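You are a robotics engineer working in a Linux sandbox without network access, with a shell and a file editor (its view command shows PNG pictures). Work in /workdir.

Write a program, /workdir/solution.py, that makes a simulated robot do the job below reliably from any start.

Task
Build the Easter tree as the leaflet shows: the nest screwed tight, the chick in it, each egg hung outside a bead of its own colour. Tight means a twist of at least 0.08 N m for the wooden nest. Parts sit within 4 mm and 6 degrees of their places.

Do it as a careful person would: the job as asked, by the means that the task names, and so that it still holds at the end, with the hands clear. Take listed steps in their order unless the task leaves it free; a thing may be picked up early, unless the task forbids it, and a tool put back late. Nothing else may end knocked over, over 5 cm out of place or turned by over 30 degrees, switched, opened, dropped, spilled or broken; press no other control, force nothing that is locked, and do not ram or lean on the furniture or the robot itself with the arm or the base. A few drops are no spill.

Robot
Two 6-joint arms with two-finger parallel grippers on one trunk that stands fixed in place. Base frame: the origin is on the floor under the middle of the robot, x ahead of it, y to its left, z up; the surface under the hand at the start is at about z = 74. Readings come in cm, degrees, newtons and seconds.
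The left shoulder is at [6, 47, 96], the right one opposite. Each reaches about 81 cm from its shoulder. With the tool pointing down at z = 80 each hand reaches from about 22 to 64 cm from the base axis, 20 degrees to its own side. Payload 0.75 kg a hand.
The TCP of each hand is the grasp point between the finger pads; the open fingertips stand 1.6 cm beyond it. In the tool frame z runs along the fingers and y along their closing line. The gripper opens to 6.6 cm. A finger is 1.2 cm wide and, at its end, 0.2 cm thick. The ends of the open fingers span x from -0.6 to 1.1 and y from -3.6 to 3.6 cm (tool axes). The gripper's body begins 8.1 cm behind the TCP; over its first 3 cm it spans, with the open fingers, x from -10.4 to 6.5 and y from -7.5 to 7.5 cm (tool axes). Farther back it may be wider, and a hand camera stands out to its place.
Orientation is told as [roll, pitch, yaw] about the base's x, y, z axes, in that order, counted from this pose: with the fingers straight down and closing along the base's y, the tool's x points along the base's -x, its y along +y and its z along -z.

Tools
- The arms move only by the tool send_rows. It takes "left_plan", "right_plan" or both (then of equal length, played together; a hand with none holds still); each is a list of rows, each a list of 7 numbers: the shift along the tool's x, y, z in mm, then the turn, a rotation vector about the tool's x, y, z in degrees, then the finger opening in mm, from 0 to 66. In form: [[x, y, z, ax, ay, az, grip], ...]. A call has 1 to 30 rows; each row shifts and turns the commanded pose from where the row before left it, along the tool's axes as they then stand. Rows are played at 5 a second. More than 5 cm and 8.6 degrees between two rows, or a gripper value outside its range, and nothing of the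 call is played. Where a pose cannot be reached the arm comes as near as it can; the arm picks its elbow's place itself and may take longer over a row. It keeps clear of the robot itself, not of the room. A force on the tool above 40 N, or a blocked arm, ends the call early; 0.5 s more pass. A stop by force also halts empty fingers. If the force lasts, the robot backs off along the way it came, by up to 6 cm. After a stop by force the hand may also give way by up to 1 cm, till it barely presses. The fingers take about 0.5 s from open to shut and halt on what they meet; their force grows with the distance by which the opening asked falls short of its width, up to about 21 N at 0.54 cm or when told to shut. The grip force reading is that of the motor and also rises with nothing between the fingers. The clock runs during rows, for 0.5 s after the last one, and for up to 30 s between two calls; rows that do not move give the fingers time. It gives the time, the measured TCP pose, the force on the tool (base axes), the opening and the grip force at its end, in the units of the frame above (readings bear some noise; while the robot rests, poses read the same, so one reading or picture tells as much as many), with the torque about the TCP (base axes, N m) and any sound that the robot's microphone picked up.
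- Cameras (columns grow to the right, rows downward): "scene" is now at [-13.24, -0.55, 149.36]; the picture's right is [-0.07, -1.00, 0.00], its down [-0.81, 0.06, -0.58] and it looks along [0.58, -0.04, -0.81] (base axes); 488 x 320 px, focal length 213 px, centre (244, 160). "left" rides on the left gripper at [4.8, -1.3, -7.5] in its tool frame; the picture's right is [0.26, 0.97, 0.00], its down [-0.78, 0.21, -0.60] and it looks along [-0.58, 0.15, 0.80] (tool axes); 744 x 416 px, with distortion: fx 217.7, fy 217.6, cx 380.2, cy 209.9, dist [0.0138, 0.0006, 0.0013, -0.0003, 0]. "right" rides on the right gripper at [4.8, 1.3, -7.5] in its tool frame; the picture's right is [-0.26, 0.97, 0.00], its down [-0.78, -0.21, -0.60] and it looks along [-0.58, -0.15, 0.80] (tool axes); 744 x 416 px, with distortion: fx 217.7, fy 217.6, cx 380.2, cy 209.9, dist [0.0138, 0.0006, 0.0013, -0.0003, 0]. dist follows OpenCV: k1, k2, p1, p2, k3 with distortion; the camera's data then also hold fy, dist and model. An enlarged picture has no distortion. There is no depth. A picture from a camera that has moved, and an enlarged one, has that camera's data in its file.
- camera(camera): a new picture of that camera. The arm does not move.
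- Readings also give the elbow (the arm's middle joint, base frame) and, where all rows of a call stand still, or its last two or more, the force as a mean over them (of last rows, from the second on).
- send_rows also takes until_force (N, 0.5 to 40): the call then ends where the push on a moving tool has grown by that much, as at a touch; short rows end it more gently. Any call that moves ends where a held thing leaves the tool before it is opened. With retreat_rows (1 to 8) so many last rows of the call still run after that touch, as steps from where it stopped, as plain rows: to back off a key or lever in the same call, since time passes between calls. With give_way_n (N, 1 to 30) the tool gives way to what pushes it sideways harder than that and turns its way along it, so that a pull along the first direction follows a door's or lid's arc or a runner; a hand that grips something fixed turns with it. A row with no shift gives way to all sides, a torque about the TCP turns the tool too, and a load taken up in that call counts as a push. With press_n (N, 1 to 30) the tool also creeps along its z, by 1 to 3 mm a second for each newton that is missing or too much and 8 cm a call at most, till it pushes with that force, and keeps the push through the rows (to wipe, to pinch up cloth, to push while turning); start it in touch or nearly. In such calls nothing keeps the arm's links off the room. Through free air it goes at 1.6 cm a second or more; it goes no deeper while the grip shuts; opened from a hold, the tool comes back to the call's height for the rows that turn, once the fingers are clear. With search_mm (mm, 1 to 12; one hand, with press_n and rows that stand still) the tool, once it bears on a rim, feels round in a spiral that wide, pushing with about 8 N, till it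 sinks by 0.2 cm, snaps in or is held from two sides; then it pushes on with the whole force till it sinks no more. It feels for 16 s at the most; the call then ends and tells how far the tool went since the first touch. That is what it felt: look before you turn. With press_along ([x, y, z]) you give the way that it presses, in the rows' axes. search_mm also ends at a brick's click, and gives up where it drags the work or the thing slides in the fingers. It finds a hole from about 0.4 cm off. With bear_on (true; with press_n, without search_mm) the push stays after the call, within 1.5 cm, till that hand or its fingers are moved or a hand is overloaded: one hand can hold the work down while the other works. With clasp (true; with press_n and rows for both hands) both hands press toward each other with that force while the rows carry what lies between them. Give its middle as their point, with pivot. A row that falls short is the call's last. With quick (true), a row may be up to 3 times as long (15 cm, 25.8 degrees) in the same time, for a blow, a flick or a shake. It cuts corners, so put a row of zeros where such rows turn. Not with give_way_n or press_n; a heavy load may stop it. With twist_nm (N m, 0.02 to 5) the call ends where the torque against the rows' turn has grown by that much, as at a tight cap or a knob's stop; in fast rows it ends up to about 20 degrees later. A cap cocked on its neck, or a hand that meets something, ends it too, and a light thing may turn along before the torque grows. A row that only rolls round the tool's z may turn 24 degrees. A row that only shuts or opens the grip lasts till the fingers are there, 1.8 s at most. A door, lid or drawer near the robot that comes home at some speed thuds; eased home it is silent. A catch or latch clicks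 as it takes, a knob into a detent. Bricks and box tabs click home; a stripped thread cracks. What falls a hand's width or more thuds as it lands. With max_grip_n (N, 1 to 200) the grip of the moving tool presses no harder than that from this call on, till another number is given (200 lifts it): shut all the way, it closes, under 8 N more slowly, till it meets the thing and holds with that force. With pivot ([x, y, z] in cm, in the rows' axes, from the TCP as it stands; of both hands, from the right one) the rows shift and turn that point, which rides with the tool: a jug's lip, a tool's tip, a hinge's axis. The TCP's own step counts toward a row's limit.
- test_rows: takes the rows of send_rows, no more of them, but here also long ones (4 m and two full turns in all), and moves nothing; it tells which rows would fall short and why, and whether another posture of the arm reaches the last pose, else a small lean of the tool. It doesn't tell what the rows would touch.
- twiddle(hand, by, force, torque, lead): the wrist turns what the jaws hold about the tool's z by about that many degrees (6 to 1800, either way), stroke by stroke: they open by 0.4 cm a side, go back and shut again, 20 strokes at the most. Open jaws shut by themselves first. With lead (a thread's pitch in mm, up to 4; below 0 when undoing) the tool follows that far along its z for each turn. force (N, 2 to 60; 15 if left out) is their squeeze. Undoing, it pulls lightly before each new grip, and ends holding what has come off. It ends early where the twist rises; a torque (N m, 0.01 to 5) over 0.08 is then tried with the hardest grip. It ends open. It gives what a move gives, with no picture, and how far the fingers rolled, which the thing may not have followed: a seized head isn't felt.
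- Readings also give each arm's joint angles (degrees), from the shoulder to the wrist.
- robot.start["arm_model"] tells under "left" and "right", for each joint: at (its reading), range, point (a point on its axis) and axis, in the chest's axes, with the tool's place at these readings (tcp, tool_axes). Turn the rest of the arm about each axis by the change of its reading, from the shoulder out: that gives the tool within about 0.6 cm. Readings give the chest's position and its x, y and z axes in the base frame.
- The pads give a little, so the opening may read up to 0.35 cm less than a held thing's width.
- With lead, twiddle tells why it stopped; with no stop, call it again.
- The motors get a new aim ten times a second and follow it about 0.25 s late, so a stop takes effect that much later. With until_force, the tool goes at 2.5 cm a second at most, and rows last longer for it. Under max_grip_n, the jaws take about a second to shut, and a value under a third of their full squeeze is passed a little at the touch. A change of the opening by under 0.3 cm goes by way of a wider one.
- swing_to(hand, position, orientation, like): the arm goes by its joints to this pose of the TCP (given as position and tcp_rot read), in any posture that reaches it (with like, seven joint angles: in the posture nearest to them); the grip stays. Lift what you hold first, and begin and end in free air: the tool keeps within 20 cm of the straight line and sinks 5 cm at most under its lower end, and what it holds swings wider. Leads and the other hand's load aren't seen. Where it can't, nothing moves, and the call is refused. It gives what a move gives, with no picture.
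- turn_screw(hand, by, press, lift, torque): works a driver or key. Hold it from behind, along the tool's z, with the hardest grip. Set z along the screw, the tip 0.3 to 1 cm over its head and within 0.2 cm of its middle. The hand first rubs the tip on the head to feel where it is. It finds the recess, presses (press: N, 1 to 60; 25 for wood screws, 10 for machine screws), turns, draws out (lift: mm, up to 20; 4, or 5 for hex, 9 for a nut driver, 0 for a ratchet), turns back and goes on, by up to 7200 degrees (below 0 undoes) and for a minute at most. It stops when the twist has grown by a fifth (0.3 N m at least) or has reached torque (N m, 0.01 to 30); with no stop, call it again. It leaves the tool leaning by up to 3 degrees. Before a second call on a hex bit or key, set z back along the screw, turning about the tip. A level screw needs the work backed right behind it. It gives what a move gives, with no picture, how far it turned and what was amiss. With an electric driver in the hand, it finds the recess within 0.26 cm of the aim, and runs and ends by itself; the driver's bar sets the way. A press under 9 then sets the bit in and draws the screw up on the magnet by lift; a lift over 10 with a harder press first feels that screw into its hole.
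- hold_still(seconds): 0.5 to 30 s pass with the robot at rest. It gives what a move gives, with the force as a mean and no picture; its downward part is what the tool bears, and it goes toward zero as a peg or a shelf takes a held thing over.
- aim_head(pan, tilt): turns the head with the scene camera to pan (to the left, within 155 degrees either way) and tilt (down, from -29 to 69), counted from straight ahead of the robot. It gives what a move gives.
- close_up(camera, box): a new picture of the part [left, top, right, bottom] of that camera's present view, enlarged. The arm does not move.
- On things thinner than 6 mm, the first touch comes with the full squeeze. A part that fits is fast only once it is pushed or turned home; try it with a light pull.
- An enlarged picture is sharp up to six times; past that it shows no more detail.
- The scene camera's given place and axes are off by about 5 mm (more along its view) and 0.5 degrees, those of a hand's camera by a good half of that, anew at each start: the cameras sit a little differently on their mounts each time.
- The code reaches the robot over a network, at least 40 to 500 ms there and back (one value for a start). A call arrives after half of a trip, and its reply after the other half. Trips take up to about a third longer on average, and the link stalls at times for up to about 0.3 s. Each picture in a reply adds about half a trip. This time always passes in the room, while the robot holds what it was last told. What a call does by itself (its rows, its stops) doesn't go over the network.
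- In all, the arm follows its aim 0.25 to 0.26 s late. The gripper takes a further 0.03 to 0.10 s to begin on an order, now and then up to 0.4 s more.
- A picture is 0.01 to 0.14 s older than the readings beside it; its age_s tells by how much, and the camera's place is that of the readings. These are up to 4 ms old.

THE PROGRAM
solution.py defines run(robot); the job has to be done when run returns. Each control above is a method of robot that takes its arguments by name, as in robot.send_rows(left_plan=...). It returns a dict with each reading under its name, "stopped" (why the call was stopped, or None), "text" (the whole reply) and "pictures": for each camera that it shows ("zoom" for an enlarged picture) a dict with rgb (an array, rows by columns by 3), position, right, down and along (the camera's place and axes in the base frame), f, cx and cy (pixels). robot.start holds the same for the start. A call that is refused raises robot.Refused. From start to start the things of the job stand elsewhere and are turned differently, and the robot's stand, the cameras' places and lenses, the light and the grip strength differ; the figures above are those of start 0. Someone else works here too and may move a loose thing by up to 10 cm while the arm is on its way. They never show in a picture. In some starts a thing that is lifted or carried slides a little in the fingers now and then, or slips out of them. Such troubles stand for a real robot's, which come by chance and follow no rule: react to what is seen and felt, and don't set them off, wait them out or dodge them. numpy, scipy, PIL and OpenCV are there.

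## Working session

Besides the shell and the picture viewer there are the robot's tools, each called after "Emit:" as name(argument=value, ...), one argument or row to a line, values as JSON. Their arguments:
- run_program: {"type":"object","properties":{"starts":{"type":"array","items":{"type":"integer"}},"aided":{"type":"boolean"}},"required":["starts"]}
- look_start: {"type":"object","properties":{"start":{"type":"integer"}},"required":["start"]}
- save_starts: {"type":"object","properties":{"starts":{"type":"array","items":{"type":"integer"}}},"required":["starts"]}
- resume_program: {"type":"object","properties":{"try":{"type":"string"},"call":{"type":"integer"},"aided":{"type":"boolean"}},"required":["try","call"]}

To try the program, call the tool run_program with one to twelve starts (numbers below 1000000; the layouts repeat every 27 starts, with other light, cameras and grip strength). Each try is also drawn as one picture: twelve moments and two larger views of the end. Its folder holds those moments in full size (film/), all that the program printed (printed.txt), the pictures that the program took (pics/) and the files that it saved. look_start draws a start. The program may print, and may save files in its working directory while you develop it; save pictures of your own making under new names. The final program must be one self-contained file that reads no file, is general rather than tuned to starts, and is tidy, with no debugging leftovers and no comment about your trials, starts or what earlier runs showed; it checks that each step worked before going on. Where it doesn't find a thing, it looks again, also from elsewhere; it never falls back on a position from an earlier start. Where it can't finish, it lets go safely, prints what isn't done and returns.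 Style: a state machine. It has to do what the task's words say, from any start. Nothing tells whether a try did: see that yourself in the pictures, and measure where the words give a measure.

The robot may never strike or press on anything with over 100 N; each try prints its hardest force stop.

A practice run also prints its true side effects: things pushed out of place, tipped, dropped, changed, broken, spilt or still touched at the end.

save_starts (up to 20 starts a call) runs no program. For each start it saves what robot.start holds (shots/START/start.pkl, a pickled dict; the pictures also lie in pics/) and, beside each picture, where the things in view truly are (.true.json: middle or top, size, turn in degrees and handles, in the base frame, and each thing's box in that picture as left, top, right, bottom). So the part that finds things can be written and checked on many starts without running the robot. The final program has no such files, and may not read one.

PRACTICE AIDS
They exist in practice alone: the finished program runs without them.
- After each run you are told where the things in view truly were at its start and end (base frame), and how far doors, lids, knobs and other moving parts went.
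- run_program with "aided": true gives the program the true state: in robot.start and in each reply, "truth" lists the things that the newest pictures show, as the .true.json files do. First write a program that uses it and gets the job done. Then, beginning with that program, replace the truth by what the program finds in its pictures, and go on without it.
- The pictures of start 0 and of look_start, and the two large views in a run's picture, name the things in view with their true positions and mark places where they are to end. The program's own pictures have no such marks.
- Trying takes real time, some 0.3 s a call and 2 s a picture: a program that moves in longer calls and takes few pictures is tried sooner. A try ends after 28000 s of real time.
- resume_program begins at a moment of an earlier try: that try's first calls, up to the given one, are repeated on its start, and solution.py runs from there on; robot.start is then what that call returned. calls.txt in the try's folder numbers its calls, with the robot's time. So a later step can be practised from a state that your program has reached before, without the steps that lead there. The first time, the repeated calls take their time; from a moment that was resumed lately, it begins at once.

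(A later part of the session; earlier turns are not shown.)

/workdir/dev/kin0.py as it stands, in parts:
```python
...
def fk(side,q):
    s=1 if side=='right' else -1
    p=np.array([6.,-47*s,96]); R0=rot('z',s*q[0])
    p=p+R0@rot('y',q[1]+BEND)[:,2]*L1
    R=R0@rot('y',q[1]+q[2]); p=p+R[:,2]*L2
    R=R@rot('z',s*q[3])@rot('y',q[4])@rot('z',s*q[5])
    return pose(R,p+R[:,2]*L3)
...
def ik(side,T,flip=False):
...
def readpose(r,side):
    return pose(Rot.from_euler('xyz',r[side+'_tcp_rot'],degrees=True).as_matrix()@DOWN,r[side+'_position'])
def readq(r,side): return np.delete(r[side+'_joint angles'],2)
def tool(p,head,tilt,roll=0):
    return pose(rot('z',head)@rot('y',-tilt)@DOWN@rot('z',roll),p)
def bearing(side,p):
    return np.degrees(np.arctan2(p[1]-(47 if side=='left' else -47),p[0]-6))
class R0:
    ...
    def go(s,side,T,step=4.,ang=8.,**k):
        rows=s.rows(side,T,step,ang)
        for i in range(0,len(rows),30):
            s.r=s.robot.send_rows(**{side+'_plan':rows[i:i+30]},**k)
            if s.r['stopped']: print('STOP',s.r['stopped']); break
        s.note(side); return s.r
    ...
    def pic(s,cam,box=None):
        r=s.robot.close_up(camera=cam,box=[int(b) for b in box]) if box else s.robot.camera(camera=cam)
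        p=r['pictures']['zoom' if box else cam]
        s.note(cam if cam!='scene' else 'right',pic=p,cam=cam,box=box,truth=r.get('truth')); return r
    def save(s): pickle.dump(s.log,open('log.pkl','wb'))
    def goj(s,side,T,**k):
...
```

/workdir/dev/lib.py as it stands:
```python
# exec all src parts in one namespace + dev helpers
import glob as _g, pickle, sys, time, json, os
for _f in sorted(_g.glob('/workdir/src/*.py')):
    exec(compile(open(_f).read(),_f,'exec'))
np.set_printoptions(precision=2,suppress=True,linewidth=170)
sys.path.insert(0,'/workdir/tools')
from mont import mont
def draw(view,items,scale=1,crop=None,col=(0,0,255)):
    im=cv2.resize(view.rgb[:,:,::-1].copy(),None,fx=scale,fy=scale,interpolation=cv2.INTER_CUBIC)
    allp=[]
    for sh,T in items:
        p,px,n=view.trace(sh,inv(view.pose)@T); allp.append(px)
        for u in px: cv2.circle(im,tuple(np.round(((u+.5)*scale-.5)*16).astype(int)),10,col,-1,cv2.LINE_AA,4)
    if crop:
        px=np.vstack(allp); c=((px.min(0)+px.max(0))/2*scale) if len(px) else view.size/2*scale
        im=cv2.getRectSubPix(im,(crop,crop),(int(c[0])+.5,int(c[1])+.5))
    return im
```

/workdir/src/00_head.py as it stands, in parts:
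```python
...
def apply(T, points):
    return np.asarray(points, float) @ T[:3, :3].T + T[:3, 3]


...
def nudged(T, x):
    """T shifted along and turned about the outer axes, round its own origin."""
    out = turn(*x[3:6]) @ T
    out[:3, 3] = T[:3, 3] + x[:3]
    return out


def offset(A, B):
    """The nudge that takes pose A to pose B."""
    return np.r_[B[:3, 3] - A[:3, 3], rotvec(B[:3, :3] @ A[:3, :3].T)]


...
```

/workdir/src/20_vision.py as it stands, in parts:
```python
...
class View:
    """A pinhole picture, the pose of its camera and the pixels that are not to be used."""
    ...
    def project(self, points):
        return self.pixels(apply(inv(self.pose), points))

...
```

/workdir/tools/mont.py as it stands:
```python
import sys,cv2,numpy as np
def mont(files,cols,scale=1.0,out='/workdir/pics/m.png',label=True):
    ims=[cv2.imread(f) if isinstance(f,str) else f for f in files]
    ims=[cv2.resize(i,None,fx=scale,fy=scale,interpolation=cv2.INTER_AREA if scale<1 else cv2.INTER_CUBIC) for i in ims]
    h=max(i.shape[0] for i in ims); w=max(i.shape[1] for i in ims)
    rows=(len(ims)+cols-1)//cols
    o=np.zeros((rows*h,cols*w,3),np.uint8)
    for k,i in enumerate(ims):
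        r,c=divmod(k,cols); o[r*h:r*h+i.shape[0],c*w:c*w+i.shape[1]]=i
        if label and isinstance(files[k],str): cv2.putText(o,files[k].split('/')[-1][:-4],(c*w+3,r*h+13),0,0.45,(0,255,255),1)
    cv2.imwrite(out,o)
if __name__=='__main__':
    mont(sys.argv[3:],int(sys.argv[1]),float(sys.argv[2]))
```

Emit:
run_program(
  starts=[0],
  aided=true,
)

```text
start 0: the program ran to its end; ended at 263 s after 146 calls; force stops 0; side effects: none; picture: runs/007_start0/film.png
truly, at the start (base frame, cm): long trunk piece middle [32.6, -13.4, 79.2], turned -16.0 degrees; longest branch middle [27.7, 3.0, 75.7], turned -90.0 degrees; hanging egg middle [61.1, -58.6, 77.1], turned -33.0 degrees; hanging egg middle [50.6, -55.0, 77.1], turned 101.0 degrees; short trunk piece middle [42.9, 29.2, 77.1], turned -84.0 degrees; long branch middle [27.7, -27.0, 75.7], turned -90.0 degrees; hanging egg middle [45.3, -50.6, 77.7], turned -101.0 degrees; hanging egg middle [39.1, -30.0, 77.7], turned -37.0 degrees; short trunk piece middle [42.1, 2.0, 77.7], turned 161.0 degrees; short branch middle [34.0, 3.0, 75.7], turned -90.0 degrees; hanging egg middle [34.3, -47.3, 77.7], turned 116.0 degrees; hanging egg middle [33.1, -40.8, 77.7], turned -19.0 degrees; studded trunk piece middle [67.2, 25.2, 76.7], turned -97.0 degrees; shortest branch middle [34.0, -27.0, 75.7], turned -90.0 degrees; hanging egg middle [39.9, -49.7, 77.7], turned 36.0 degrees; hanging egg middle [55.3, -38.1, 77.7], turned -160.0 degrees
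truly, at the end (base frame, cm): long trunk piece middle [32.6, -13.4, 79.2], turned -16.0 degrees; longest branch middle [27.7, 3.0, 75.7], turned -90.0 degrees; hanging egg middle [50.6, -55.0, 77.1], turned 101.0 degrees; short trunk piece middle [42.9, 29.2, 77.1], turned -84.0 degrees; long branch middle [27.7, -27.0, 75.7], turned -90.0 degrees; hanging egg middle [45.3, -50.6, 77.7], turned -101.0 degrees; hanging egg middle [39.1, -30.0, 77.7], turned -37.0 degrees; short trunk piece middle [42.1, 2.0, 77.7], turned 161.0 degrees; short branch middle [34.0, 3.0, 75.7], turned -90.0 degrees; hanging egg middle [34.3, -47.3, 77.7], turned 116.0 degrees; hanging egg middle [33.1, -40.8, 77.7], turned -19.0 degrees; studded trunk piece middle [67.2, 25.2, 76.7], turned -97.0 degrees; shortest branch middle [34.0, -27.0, 75.7], turned -90.0 degrees; hanging egg middle [39.9, -49.7, 77.7], turned 36.0 degrees; hanging egg middle [55.3, -38.1, 77.7], turned -160.0 degrees; wooden chick middle [53.4, 7.1, 76.8], turned -62.0 degrees
truly, parts that move: yellow gift box front wall turns from 90 (shut) to 0 (open) degrees: 0 at the start, 0 to 0 on the way, 0 at the end; yellow gift box right front ear turns from 90 (shut) to 0 (open) degrees: -0 at the start, -0 to -0 on the way, -0 at the end; yellow gift box left front ear turns from 90 (shut) to 0 (open) degrees: -0 at the start, -0 to -0 on the way, -0 at the end
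{'name': 'wooden nest', 'centre': [39.4, 15.3, 75.8], 'size': [4.2, 4.2, 2.4], 'yaw': -90.0, 'tilt': 0, 'foot_top_z': [74.6, 77.0]}
{'name': 'yellow gift box front wall', 'centre': [26.8, 74.0, 74.1], 'moves': 'turns', 'axis': [0.0, 1.0, 0.0], 'pivot': [29.4, 74.0, 74.1], 'now': 0.0, 'shut_open': [90.0, 0.0]}
{'name': 'yellow gift box left front ear', 'centre': [27.0, 84.5, 74.1], 'handles': [[27.3, 86.2, 74.1]], 'moves': 'turns', 'axis': [1.0, 0.0, 0.0], 'pivot': [26.8, 82.3, 74.1], 'now': -0.0, 'shut_open': [90.0, 0.0]}
1.38 [46.05, -12.04, 79.24]
[0.0, 0.4, 45.8] [0.11, -0.22, -0.14]
[0.1, 0.4, 46.5] [0.1, -0.24, -0.3]
[0.2, 0.4, 48.3] [0.05, -0.16, -0.39]
[0.1, 0.4, 49.7] [-0.07, 0.2, -0.47]
[0.3, 0.4, 52.1] [0.08, 0.12, -0.4]
[0.2, 0.4, 54.1] [0.18, -0.13, -0.47]
[45.88, -12.13, 79.19] [13.1, 12.4, 2.3]
[45.38, -12.49, 79.15] [12.9, 11.9, 3.4]
[44.81, -12.94, 79.18] [12.9, 11.6, 3.6]
[44.3, -13.38, 79.17] [13.0, 11.7, 2.6]
[43.74, -13.87, 79.17] [11.6, 11.8, 2.0]
[43.25, -14.31, 79.17] [11.7, 11.8, 1.9]
```

```bash
cd /workdir/runs/007_start0/pics; python3 ../../../tools/mont.py 3 0.66 $(ls *_zoom.png | sed -n '9p;14p;16p;20p;26p;30p;36p;42p;48p') $(ls *_zoom.png | tail -3)
```

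```text
(no output)
```

View /workdir/pics/m.png

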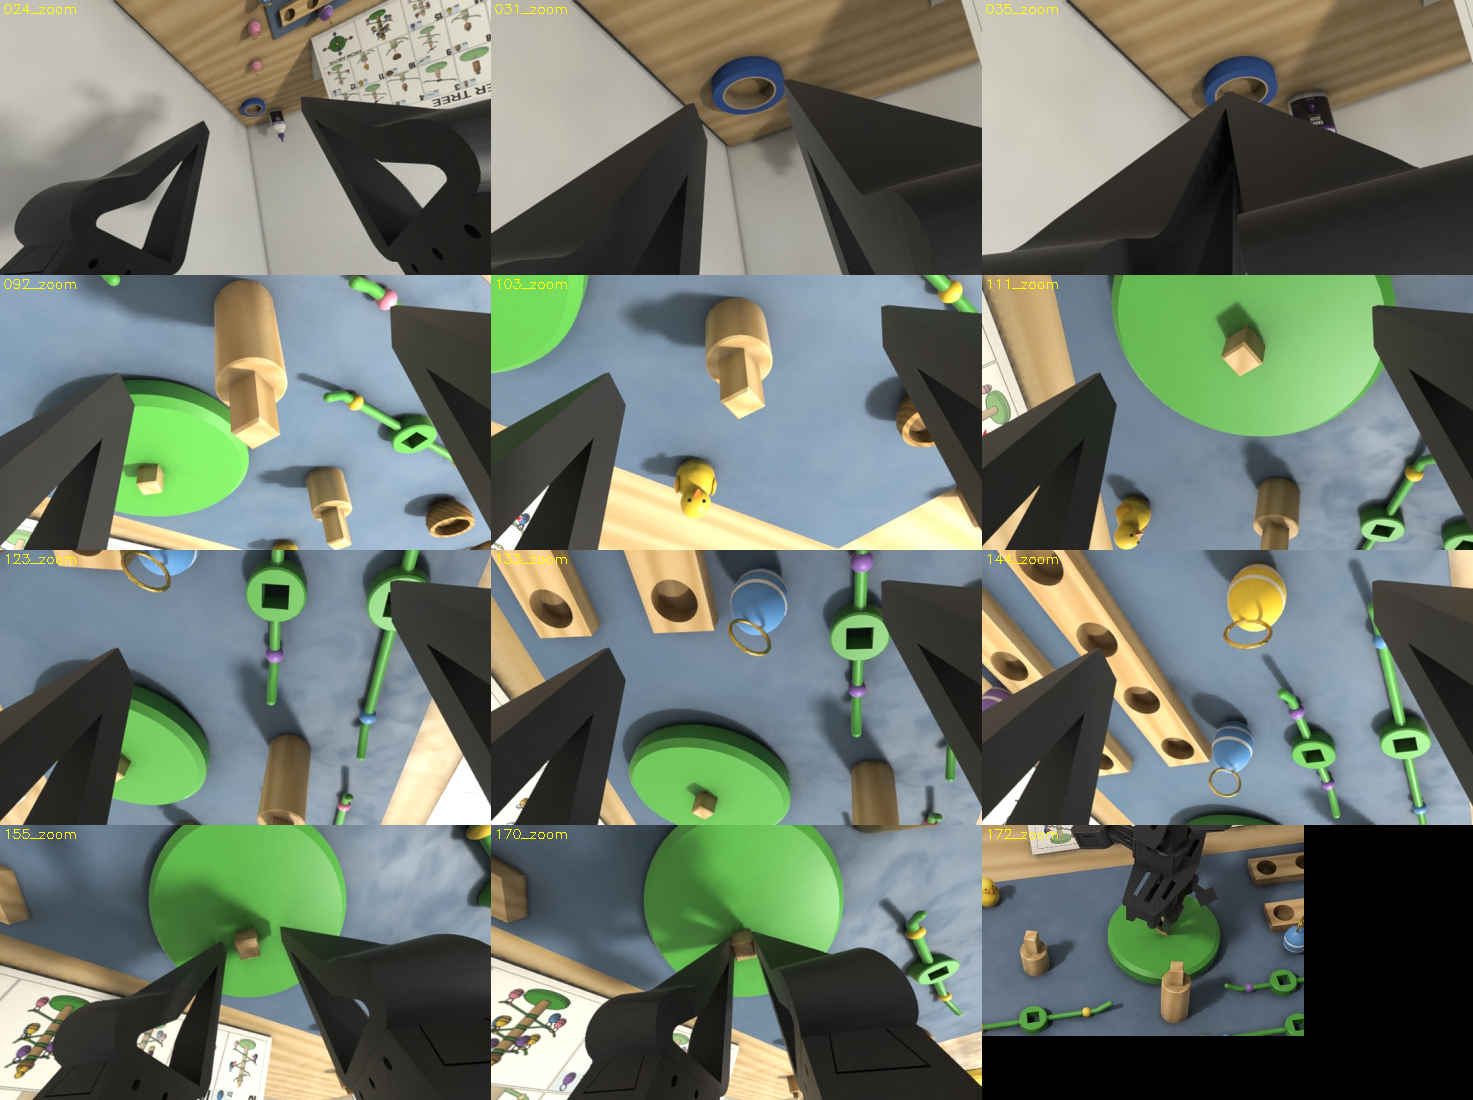

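```bash
cd /workdir
cat > solution.py <<'EOF'
import sys; sys.path.insert(0,'/workdir/dev')
from kin0 import *
def run(robot):
    R=R0(robot); side='right'
    R.goj('left',tool([28,55,108],0,0))
    robot.aim_head(pan=0,tilt=40); p=R.pic('scene')['pictures']['scene']
    def shot(c,w):
        d=np.array(c)-p['position']; z=d@p['along']; u=p['cx']+p['f']*(d@p['right'])/z; v=p['cy']+p['f']*(d@p['down'])/z; h=p['f']*w/z
        R.pic('scene',[u-h*1.5,v-h,u+h*1.5,v+h])
    c=np.array([34,-4,122.])
    for roll in (-150,-120,-60,-30,30,60):
        T=tool(c,85,90,roll)
        if ik(side,T) is None: print('no',roll); continue
        R.goj(side,T); shot(c-T[:3,2]*10,13)
    shot([20,-35,115],22)
    R.goj(side,tool([40,-12,100],45,0))
    R.goj(side,tool([46,-12,90],45,0)); R.grip[side]=40
    R.go(side,tool([46,-12,78.6],45,0),step=1)
    R.grip[side]=0; r=R.go(side,R.cmd[side])
    R.go(side,tool([41,-18,78.6],-10,0),step=.5,ang=3)
    R.grip[side]=40; R.go(side,R.cmd[side]); R.go(side,tool([41,-18,90],-10,0))
    R.save()
EOF
cat > /tmp/a.py <<'EOF'
import sys; sys.path.insert(0,'/workdir/dev')
from lib import *
import kin0
L=pickle.load(open('runs/007_start0/log.pkl','rb'))
side='right'; D=[]; prev=None
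for e in L[:-22]:
    if e['side']!=side or 'pic' in e: continue
    qc=kin0.ik(side,e['cmd']); M=kin0.readpose(e['r'],side); q=kin0.readq(e['r'],side)
    J=np.stack([offset(kin0.fk(side,q),kin0.fk(side,q+.01*k)) for k in np.eye(6)],1)/.01
    J[:3]*=.01*57.3
    tau=J.T@np.r_[e['r'][side+'_contact_force'],e['r'][side+'_torque']]
    if prev is not None and np.abs(qc-prev).max()>.1: D.append((q,q-qc,tau,np.sign(qc-prev),J[2]))
    prev=qc
q,d,tau,sg,g=map(np.array,zip(*D))
for j in range(6):
    A=np.c_[tau[:,j],np.ones(len(q)),g[:,j]]; x=np.linalg.lstsq(A,d[:,j])[0]
    print(j,x,(A@x-d[:,j]).std().round(3),'tau*sg',np.median(tau[:,j]*sg[:,j]).round(3),(tau[:,j]*sg[:,j]).std().round(3),'mean+',np.median(tau[sg[:,j]>0,j]).round(3),'mean-',np.median(tau[sg[:,j]<0,j]).round(3))
print(np.c_[d,tau*sg][:16])
EOF
python3 /tmp/a.py
```

```text
0 [ 1.04e-01  6.23e-02 -1.52e+11] 0.172 tau*sg -0.087 0.363 mean+ -0.181 mean- 0.024
1 [ 0.23  0.01 -0.66] 0.637 tau*sg 0.096 0.736 mean+ 0.257 mean- 0.009
2 [0.17 1.09 4.56] 0.234 tau*sg -2.219 0.872 mean+ -2.124 mean- 2.445
3 [ 0.4   0.17 -7.4 ] 0.212 tau*sg 0.001 0.154 mean+ -0.016 mean- -0.019
4 [-0.04  0.72 -5.07] 0.266 tau*sg 0.86 1.382 mean+ 0.666 mean- -1.214
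5 [-1.23e+00 -3.11e-01 -1.48e+11] 0.494 tau*sg -0.004 0.038 mean+ 0.009 mean- 0.008
[[-0.09  1.31 -1.44  0.35  1.33 -0.37 -0.02  0.06 -2.22  0.15  1.24 -0.02]
 [ 0.   -0.11  0.03 -0.07  1.    0.08  0.6   0.1  -2.6  -0.05  2.33  0.01]
 [ 0.2  -0.11  0.13 -0.07  0.7  -0.32 -0.6   0.93 -3.29 -0.03  2.29  0.02]
 [-0.09  0.97 -0.8   0.45  1.44 -0.81  0.62 -0.05 -2.72  0.    1.53  0.03]
 [ 0.21  0.87 -1.    0.95  1.64 -0.91 -0.28 -0.38 -2.01 -0.02  1.21 -0.1 ]
 [ 0.19  0.68 -1.06  0.24  0.66 -0.89 -0.08  0.21 -2.11 -0.25 -1.47 -0.02]
 [ 0.09 -0.02 -0.26  0.04  1.36 -0.49 -0.48  0.78 -2.9  -0.21 -1.63 -0.09]
 [ 0.11 -0.03  0.03  0.06  0.42 -0.21  0.    0.59 -2.18 -0.01  0.7   0.01]
 [ 0.01 -0.03 -0.27 -0.04  0.72 -0.71 -0.1   0.26 -2.05 -0.02  0.86 -0.  ]
 [-0.34 -0.74 -0.57  0.77  0.97 -1.22  0.03 -1.22 -1.33  0.22 -0.08  0.01]
 [ 0.16 -0.44 -0.77  0.57  1.27 -0.92  0.18 -1.05 -0.92  0.2  -0.23  0.02]
 [-0.21 -0.05 -0.38  0.92  0.71 -1.11  0.93  0.5  -2.44 -0.1   1.2  -0.03]
 [-0.31 -0.15 -1.08  0.72  0.81 -1.21 -0.26 -0.46 -0.47  0.15 -0.28  0.01]
 [ 0.08  0.6  -1.14 -0.38  0.9   0.6   0.34  0.23 -1.96  0.39 -1.35  0.03]
 [-0.22  0.5  -1.04  0.02  0.8   0.2  -0.49  0.28 -1.86 -0.42 -1.26  0.02]
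 [-0.13 -0.23  0.24  0.71  1.04 -0.98  0.04  0.52 -2.87 -0.4  -2.01  0.04]]
```

Emit:
run_program(
  starts=[2],
)

```text
start 2: the program crashed; ended at 35 s after 18 calls; force stops 0; side effects: none; picture: runs/008_start2/film.png
truly, at the start (base frame, cm): long trunk piece middle [58.4, 28.0, 78.7], turned 74.0 degrees; longest branch middle [27.7, 3.0, 75.7], turned -90.0 degrees; hanging egg middle [52.0, -30.0, 77.8], turned -90.0 degrees; hanging egg middle [58.5, -52.1, 77.1], turned 149.0 degrees; short trunk piece middle [41.0, 25.4, 77.7], turned 3.0 degrees; long branch middle [29.1, -28.4, 75.7], turned 89.0 degrees; hanging egg middle [43.5, -25.1, 77.7], turned 173.0 degrees; hanging egg middle [59.8, -45.0, 77.1], turned 80.0 degrees; short trunk piece middle [38.9, 32.5, 77.1], turned -156.0 degrees; short branch middle [34.0, 3.0, 75.7], turned -90.0 degrees; hanging egg middle [35.3, -41.9, 77.7], turned -13.0 degrees; hanging egg middle [65.3, -36.7, 77.1], turned -8.0 degrees; studded trunk piece middle [41.0, 2.4, 77.3], turned 79.0 degrees; shortest branch middle [34.0, -27.0, 75.7], turned -90.0 degrees; hanging egg middle [43.1, -59.0, 77.1], turned -90.0 degrees; hanging egg middle [44.0, -30.0, 77.8], turned -90.0 degrees
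truly, at the end (base frame, cm): long trunk piece middle [58.4, 28.0, 78.7], turned 74.0 degrees; longest branch middle [27.7, 3.0, 75.7], turned -90.0 degrees; hanging egg middle [52.0, -30.0, 77.8], turned -90.0 degrees; hanging egg middle [58.5, -52.1, 77.1], turned 149.0 degrees; short trunk piece middle [41.0, 25.4, 77.7], turned 3.0 degrees; long branch middle [29.1, -28.4, 75.7], turned 89.0 degrees; hanging egg middle [43.5, -25.1, 77.7], turned 173.0 degrees; hanging egg middle [59.8, -45.0, 77.1], turned 80.0 degrees; short trunk piece middle [38.9, 32.5, 77.1], turned -156.0 degrees; short branch middle [34.0, 3.0, 75.7], turned -90.0 degrees; hanging egg middle [35.3, -41.9, 77.7], turned -13.0 degrees; hanging egg middle [65.3, -36.7, 77.1], turned -8.0 degrees; studded trunk piece middle [41.0, 2.4, 77.3], turned 79.0 degrees; shortest branch middle [34.0, -27.0, 75.7], turned -90.0 degrees; hanging egg middle [43.1, -59.0, 77.1], turned -90.0 degrees; hanging egg middle [44.0, -30.0, 77.8], turned -90.0 degrees
Traceback (most recent call last):
  File "solution.py", line 15, in run
    shot([20,-35,115],22)
    ~~~~^^^^^^^^^^^^^^^^^
  File "solution.py", line 9, in shot
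    R.pic('scene',[u-h*1.5,v-h,u+h*1.5,v+h])
    ~~~~~^^^^^^^^^^^^^^^^^^^^^^^^^^^^^^^^^^^
  File "/workdir/dev/kin0.py", line 61, in pic
    r=s.robot.close_up(camera=cam,box=[int(b) for b in box]) if box else s.robot.camera(camera=cam)
      ~~~~~~~~~~~~~~~~^^^^^^^^^^^^^^^^^^^^^^^^^^^^^^^^^^^^^^
Refused: 557 is not a number from 0 to 488
```

```bash
cd /workdir/runs/008_start2/pics; python3 ../../../tools/mont.py 3 1 $(ls *_zoom.png)
```

```text
(no output)
```

View /workdir/pics/m.png

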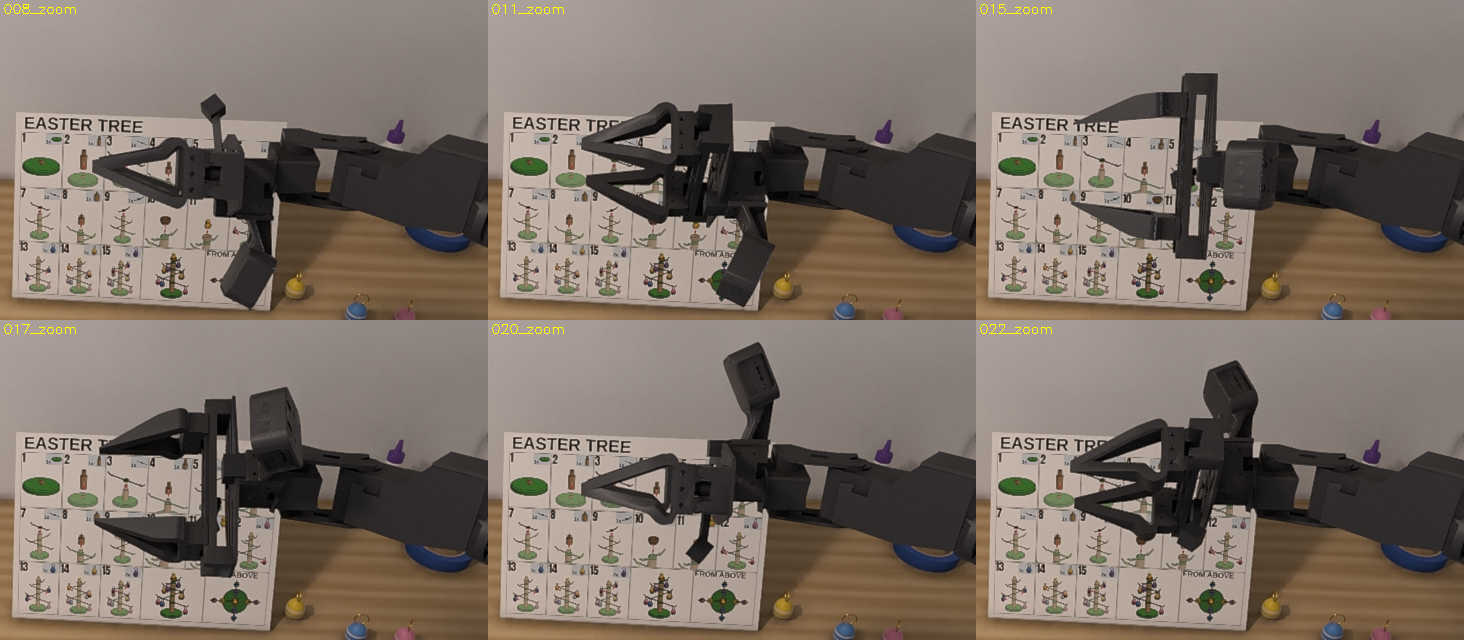

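```bash
cd /workdir; sed -i '/shot(\[20/d; s/for roll in (-150,-120,-60,-30,30,60)/for roll in (-150,-60)/' solution.py
cat > /tmp/a.py <<'EOF'
import sys; sys.path.insert(0,'/workdir/dev')
from lib import *
import kin0
L=pickle.load(open('runs/007_start0/log.pkl','rb'))
side='right'; D=[]; prev=None
for e in L[:-22]:
    if e['side']!=side or 'pic' in e: continue
    qc=kin0.ik(side,e['cmd']); M=kin0.readpose(e['r'],side); q=kin0.readq(e['r'],side)
    if prev is not None and np.abs(qc-prev).max()>.1: D.append((q,e['cmd'],qc-prev))
    prev=qc
q,C,dq=map(np.array,zip(*D))
def g(q):
    up=np.sin(np.radians(q[1]+11.2)); fo=np.sin(np.radians(q[1]+q[2]))
    t=-np.array([(kin0.fk(side,q+.01*k)[2,2]-kin0.fk(side,q)[2,2])/np.radians(.01) for k in np.eye(6)])
    return np.array([0,1.4*up+fo+.2*t[1],fo+.2*t[2],t[3],t[4],0])
G=np.array([g(k) for k in q]); C0=L[1]['cmd']
def res(x):
    A=nudged(C0,x[:6])@inv(C0)
    qc=np.array([kin0.ik(side,A@c) for c in C])
    return (q-qc-x[6:12]*G+np.sign(dq)*(x[12:18]+x[18:24]*np.abs(G)))*(np.abs(dq)>1.2)
s=least_squares(lambda x:np.r_[res(x).ravel()/.1,x/1],np.zeros(24),loss='soft_l1')
print(s.x.reshape(4,6),res(s.x).std(0)); r=res(s.x)*np.sign(dq); small=np.abs(dq).max(1)<2
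print(r[small].mean(0),r[~small].mean(0))
ims=[]
for n,roll,ax in (('008',-150,0),('015',-60,1)):
    p=json.load(open(f'runs/008_start2/pics/{n}_zoom.json')); p['rgb']=cv2.imread(f'runs/008_start2/pics/{n}_zoom.png'); v=View(p)
    T=kin0.tool([34,-4,122.],85,90,roll); s=18
    zs=np.arange(4,-32,-1/s); xs=np.arange(-14,10,1/s); P=np.zeros((len(xs),len(zs),3)); P[...,2]=zs; P[...,ax]=xs[:,None]
    o=cv2.remap(v.rgb,v.project(apply(T,P)).astype(np.float32),None,cv2.INTER_CUBIC); o=cv2.convertScaleAbs(o,alpha=1.6)
    for x in range(-14,10,2): cv2.putText(o,str(x),(0,int((x+14)*s)+4),0,.4,(0,0,255)); o[int((x+14)*s),::4]=(0,0,255)
    for z in range(4,-32,-2): cv2.putText(o,str(z),(int((4-z)*s)-8,10),0,.4,(0,0,255)); o[::4,int((4-z)*s)]=(0,0,255)
    ims.append(o)
mont(ims,2)
EOF
python3 /tmp/a.py
```

```text
[[-0.06  0.05  0.64  0.22 -0.12  0.21]
 [-0.    0.6   0.41  0.73  0.48 -0.  ]
 [ 0.1   0.09 -0.33  0.09  0.19  0.24]
 [ 0.    0.43  0.81  0.17  0.12  0.  ]] [0.15 0.13 0.17 0.15 0.2  0.27]
[-0.03  0.01  0.06 -0.03  0.01  0.11] [ 0.02 -0.01 -0.01  0.    0.   -0.02]
```

View /workdir/pics/m.png

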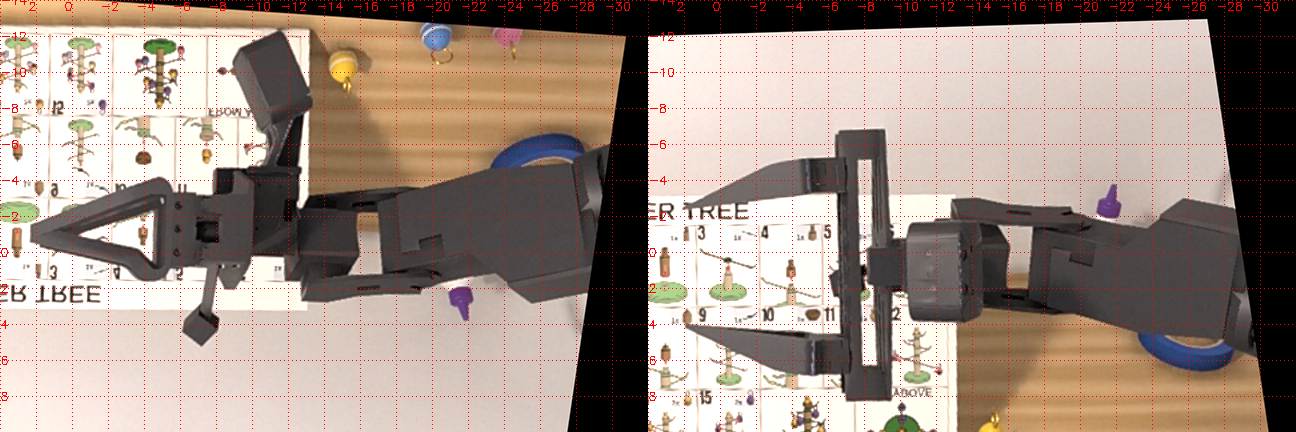

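Emit:
run_program(
  starts=[4],
  aided=true,
)

```text
start 4: the program ran to its end; ended at 58 s after 18 calls; force stops 0; side effects: none; picture: runs/009_start4/film.png
truly, at the start (base frame, cm): long trunk piece middle [54.5, -3.4, 79.2], turned 100.0 degrees; longest branch middle [27.7, -7.0, 75.7], turned -90.0 degrees; hanging egg middle [65.3, -49.2, 77.1], turned 27.0 degrees; hanging egg middle [54.0, -35.2, 77.7], turned 103.0 degrees; short trunk piece middle [56.9, 3.4, 77.7], turned 4.0 degrees; long branch middle [27.7, -37.0, 75.7], turned -90.0 degrees; hanging egg middle [66.0, -57.0, 77.1], turned 98.0 degrees; hanging egg middle [41.4, -59.5, 77.7], turned 126.0 degrees; short trunk piece middle [63.5, 12.8, 77.1], turned -161.0 degrees; short branch middle [34.0, -7.0, 75.7], turned -90.0 degrees; hanging egg middle [47.6, -42.5, 77.7], turned -131.0 degrees; hanging egg middle [32.6, -51.0, 77.7], turned -102.0 degrees; studded trunk piece middle [47.2, -5.3, 77.3], turned 2.0 degrees; shortest branch middle [34.0, -37.0, 75.7], turned -90.0 degrees; hanging egg middle [36.6, -65.4, 77.1], turned 15.0 degrees; hanging egg middle [58.9, -67.3, 77.1], turned -118.0 degrees
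truly, at the end (base frame, cm): long trunk piece middle [54.5, -3.4, 79.2], turned 100.0 degrees; longest branch middle [27.7, -7.0, 75.7], turned -90.0 degrees; hanging egg middle [65.3, -49.2, 77.1], turned 27.0 degrees; hanging egg middle [54.0, -35.2, 77.7], turned 103.0 degrees; short trunk piece middle [56.9, 3.4, 77.7], turned 4.0 degrees; long branch middle [27.7, -37.0, 75.7], turned -90.0 degrees; hanging egg middle [66.0, -57.0, 77.1], turned 98.0 degrees; hanging egg middle [41.4, -59.5, 77.7], turned 126.0 degrees; short trunk piece middle [63.5, 12.8, 77.1], turned -161.0 degrees; short branch middle [34.0, -7.0, 75.7], turned -90.0 degrees; hanging egg middle [47.6, -42.5, 77.7], turned -131.0 degrees; hanging egg middle [32.6, -51.0, 77.7], turned -102.0 degrees; studded trunk piece middle [47.2, -5.3, 77.3], turned 2.0 degrees; shortest branch middle [34.0, -37.0, 75.7], turned -90.0 degrees; hanging egg middle [36.6, -65.4, 77.1], turned 15.0 degrees; hanging egg middle [58.9, -67.3, 77.1], turned -118.0 degrees
```

Emit:
run_program(
  starts=[11],
  aided=true,
)

```text
start 11: the program ran to its end; ended at 52 s after 18 calls; force stops 0; side effects: none; picture: runs/010_start11/film.png
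truly, at the start (base frame, cm): long trunk piece middle [47.2, 1.8, 79.2], turned 160.0 degrees; longest branch middle [27.7, 3.0, 75.7], turned -90.0 degrees; hanging egg middle [48.6, -27.6, 77.7], turned 55.0 degrees; hanging egg middle [47.8, -50.3, 77.7], turned 80.0 degrees; short trunk piece middle [72.0, 24.5, 77.1], turned -141.0 degrees; long branch middle [26.7, -38.7, 75.7], turned -85.0 degrees; hanging egg middle [38.9, -40.4, 77.7], turned 80.0 degrees; hanging egg middle [35.3, -46.3, 77.7], turned 108.0 degrees; short trunk piece middle [41.8, 1.7, 77.7], turned -110.0 degrees; short branch middle [34.0, 3.0, 75.7], turned -90.0 degrees; hanging egg middle [56.7, -46.3, 77.7], turned -81.0 degrees; hanging egg middle [32.8, -39.8, 77.7], turned 10.0 degrees; studded trunk piece middle [51.7, 30.3, 76.7], turned 122.0 degrees; shortest branch middle [34.0, -27.0, 75.7], turned -90.0 degrees; hanging egg middle [63.9, -39.9, 77.1], turned 55.0 degrees; hanging egg middle [40.2, -46.9, 77.7], turned 80.0 degrees
truly, at the end (base frame, cm): long trunk piece middle [47.2, 1.8, 79.2], turned 160.0 degrees; longest branch middle [27.7, 3.0, 75.7], turned -90.0 degrees; hanging egg middle [48.6, -27.6, 77.7], turned 55.0 degrees; hanging egg middle [47.8, -50.3, 77.7], turned 80.0 degrees; short trunk piece middle [72.0, 24.5, 77.1], turned -141.0 degrees; long branch middle [26.7, -38.7, 75.7], turned -85.0 degrees; hanging egg middle [38.9, -40.4, 77.7], turned 80.0 degrees; hanging egg middle [35.3, -46.3, 77.7], turned 108.0 degrees; short trunk piece middle [41.8, 1.7, 77.7], turned -110.0 degrees; short branch middle [34.0, 3.0, 75.7], turned -90.0 degrees; hanging egg middle [56.7, -46.3, 77.7], turned -81.0 degrees; hanging egg middle [32.8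, -39.8, 77.7], turned 10.0 degrees; studded trunk piece middle [51.7, 30.3, 76.7], turned 122.0 degrees; shortest branch middle [34.0, -27.0, 75.7], turned -90.0 degrees; hanging egg middle [63.9, -39.9, 77.1], turned 55.0 degrees; hanging egg middle [40.2, -46.9, 77.7], turned 80.0 degrees
```

```bash
cd /workdir; python3 - <<'EOF'
import cv2,glob,sys
sys.path.insert(0,'tools'); from mont import mont
f=sorted(glob.glob('runs/010_start11/film/*.png')); print(cv2.imread(f[0]).shape)
mont([cv2.imread(k)[90:230,150:360] for k in (f[0],f[-1])],2,2.5)
EOF
```

```text
(400, 640, 3)
```

View /workdir/pics/m.png

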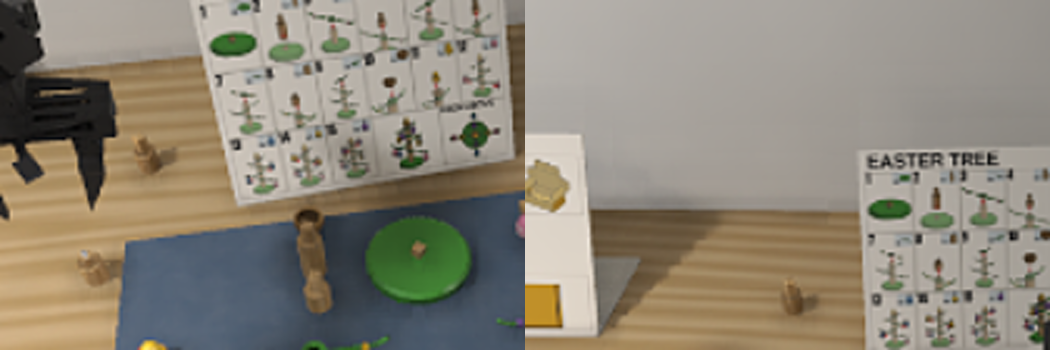

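```bash
cd /workdir; python3 - <<'EOF'
import cv2,glob,sys
sys.path.insert(0,'tools'); from mont import mont
f=sorted(glob.glob('runs/010_start11/film/*.png'))
mont([cv2.imread(k)[210:350,260:470] for k in (f[3],f[-1])],2,2.)
EOF
```

```text
(no output)
```

View /workdir/pics/m.png

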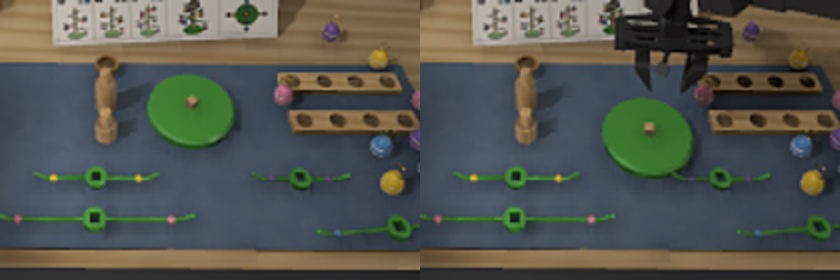

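```bash
cd /workdir
cat > solution.py <<'EOF'
import sys; sys.path.insert(0,'/workdir/dev')
from kin0 import *
def run(robot):
    R=R0(robot)
    R.goj('left',tool([28,55,108],0,0)); R.goj('right',tool([35,-30,105],0,0))
    for side,things in (('right',[(39,-4,77.5),(50,-8,76),(46,-22,77),(33,-52,78),(34,-37,75.5)]),('left',[(36,13,77),(35,20,77.5)])):
      for c in things:
        for head,tilt in ((-40,40),(0,55),(40,40),(0,5)):
            T=tool([0,0,0],bearing(side,c)+head,tilt,0)
            T[:3,3]=np.array(c)-(T@[3,0,6.5,1])[:3]
            T[2,3]=max(T[2,3],84.5)
            q=ik(side,T)
            if q is None or q[4]<12: continue
            try: R.goj(side,T)
            except TypeError: continue
            R.pic(side,[0,0,744,416]); p=R.log[-1]['pic']
            d=np.array(c)-p['position']; z=d@p['along']; u=p['cx']+p['f']*(d@p['right'])/z; v=p['cy']+p['f']*(d@p['down'])/z; h=p['f']*5/z
            v=np.clip(v,h,416-h)
            R.pic(side,[u-h*1.75,v-h,u+h*1.75,v+h]); R.log[-1]['c']=c
      R.goj(side,tool([28,55 if side=='left' else -55,108],0,0))
    R.save()
EOF
```

```text
(no output)
```

Emit:
run_program(
  starts=[22],
  aided=true,
)

```text
start 22: the program ran to its end; ended at 227 s after 88 calls; force stops 0; side effects: none; picture: runs/011_start22/film.png
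truly, at the start (base frame, cm): long trunk piece middle [62.6, 15.2, 75.6], turned 96.0 degrees; longest branch middle [27.7, -7.0, 75.7], turned -90.0 degrees; hanging egg middle [40.8, -66.6, 77.1], turned 16.0 degrees; hanging egg middle [35.1, -60.3, 77.7], turned 90.0 degrees; short trunk piece middle [35.4, 19.7, 77.1], turned 9.0 degrees; long branch middle [27.7, -37.0, 75.7], turned -90.0 degrees; hanging egg middle [47.5, -49.6, 77.7], turned 4.0 degrees; hanging egg middle [38.7, -52.7, 77.7], turned -149.0 degrees; short trunk piece middle [55.5, 8.1, 77.7], turned -75.0 degrees; short branch middle [34.0, -7.0, 75.7], turned -90.0 degrees; hanging egg middle [32.7, -51.7, 77.7], turned 159.0 degrees; studded trunk piece middle [39.3, -3.6, 77.3], turned 132.0 degrees; shortest branch middle [34.0, -37.0, 75.7], turned -90.0 degrees; hanging egg middle [61.4, -47.6, 77.1], turned -90.0 degrees; wooden chick middle [35.5, 12.6, 76.8], turned 25.0 degrees; wooden nest middle [50.2, -7.9, 75.8], turned -138.0 degrees
truly, at the end (base frame, cm): long trunk piece middle [62.6, 15.2, 75.6], turned 96.0 degrees; longest branch middle [27.7, -7.0, 75.7], turned -90.0 degrees; hanging egg middle [40.8, -66.6, 77.1], turned 16.0 degrees; hanging egg middle [35.1, -60.3, 77.7], turned 90.0 degrees; short trunk piece middle [34.1, 23.4, 75.6], turned 20.0 degrees; long branch middle [27.7, -37.0, 75.7], turned -90.0 degrees; hanging egg middle [47.5, -49.6, 77.7], turned 4.0 degrees; hanging egg middle [38.7, -52.7, 77.7], turned -149.0 degrees; short trunk piece middle [55.5, 8.1, 77.7], turned -75.0 degrees; short branch middle [34.0, -7.0, 75.7], turned -90.0 degrees; hanging egg middle [32.7, -51.7, 77.7], turned 159.0 degrees; hanging egg middle [63.7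, -56.0, 75.6], turned 62.0 degrees; studded trunk piece middle [39.3, -3.6, 77.3], turned 132.0 degrees; shortest branch middle [34.0, -37.0, 75.7], turned -90.0 degrees; hanging egg middle [66.1, -62.1, 77.1], turned -164.0 degrees; hanging egg middle [61.4, -47.6, 77.1], turned -90.0 degrees
```

```bash
cd /workdir; python3 - <<'EOF'
import sys; sys.path.insert(0,'/workdir/dev')
from lib import *
L=pickle.load(open('runs/011_start22/log.pkl','rb'))
ims=[]
for i,e in enumerate(L):
    if 'c' in e:
        im=e['pic']['rgb'][::-1,::-1,::-1][:,170:570].copy(); cv2.putText(im,str(i),(5,25),0,.8,(0,0,255),2); ims.append(im)
mont(ims,6,.62)
EOF
```

```text
(no output)
```

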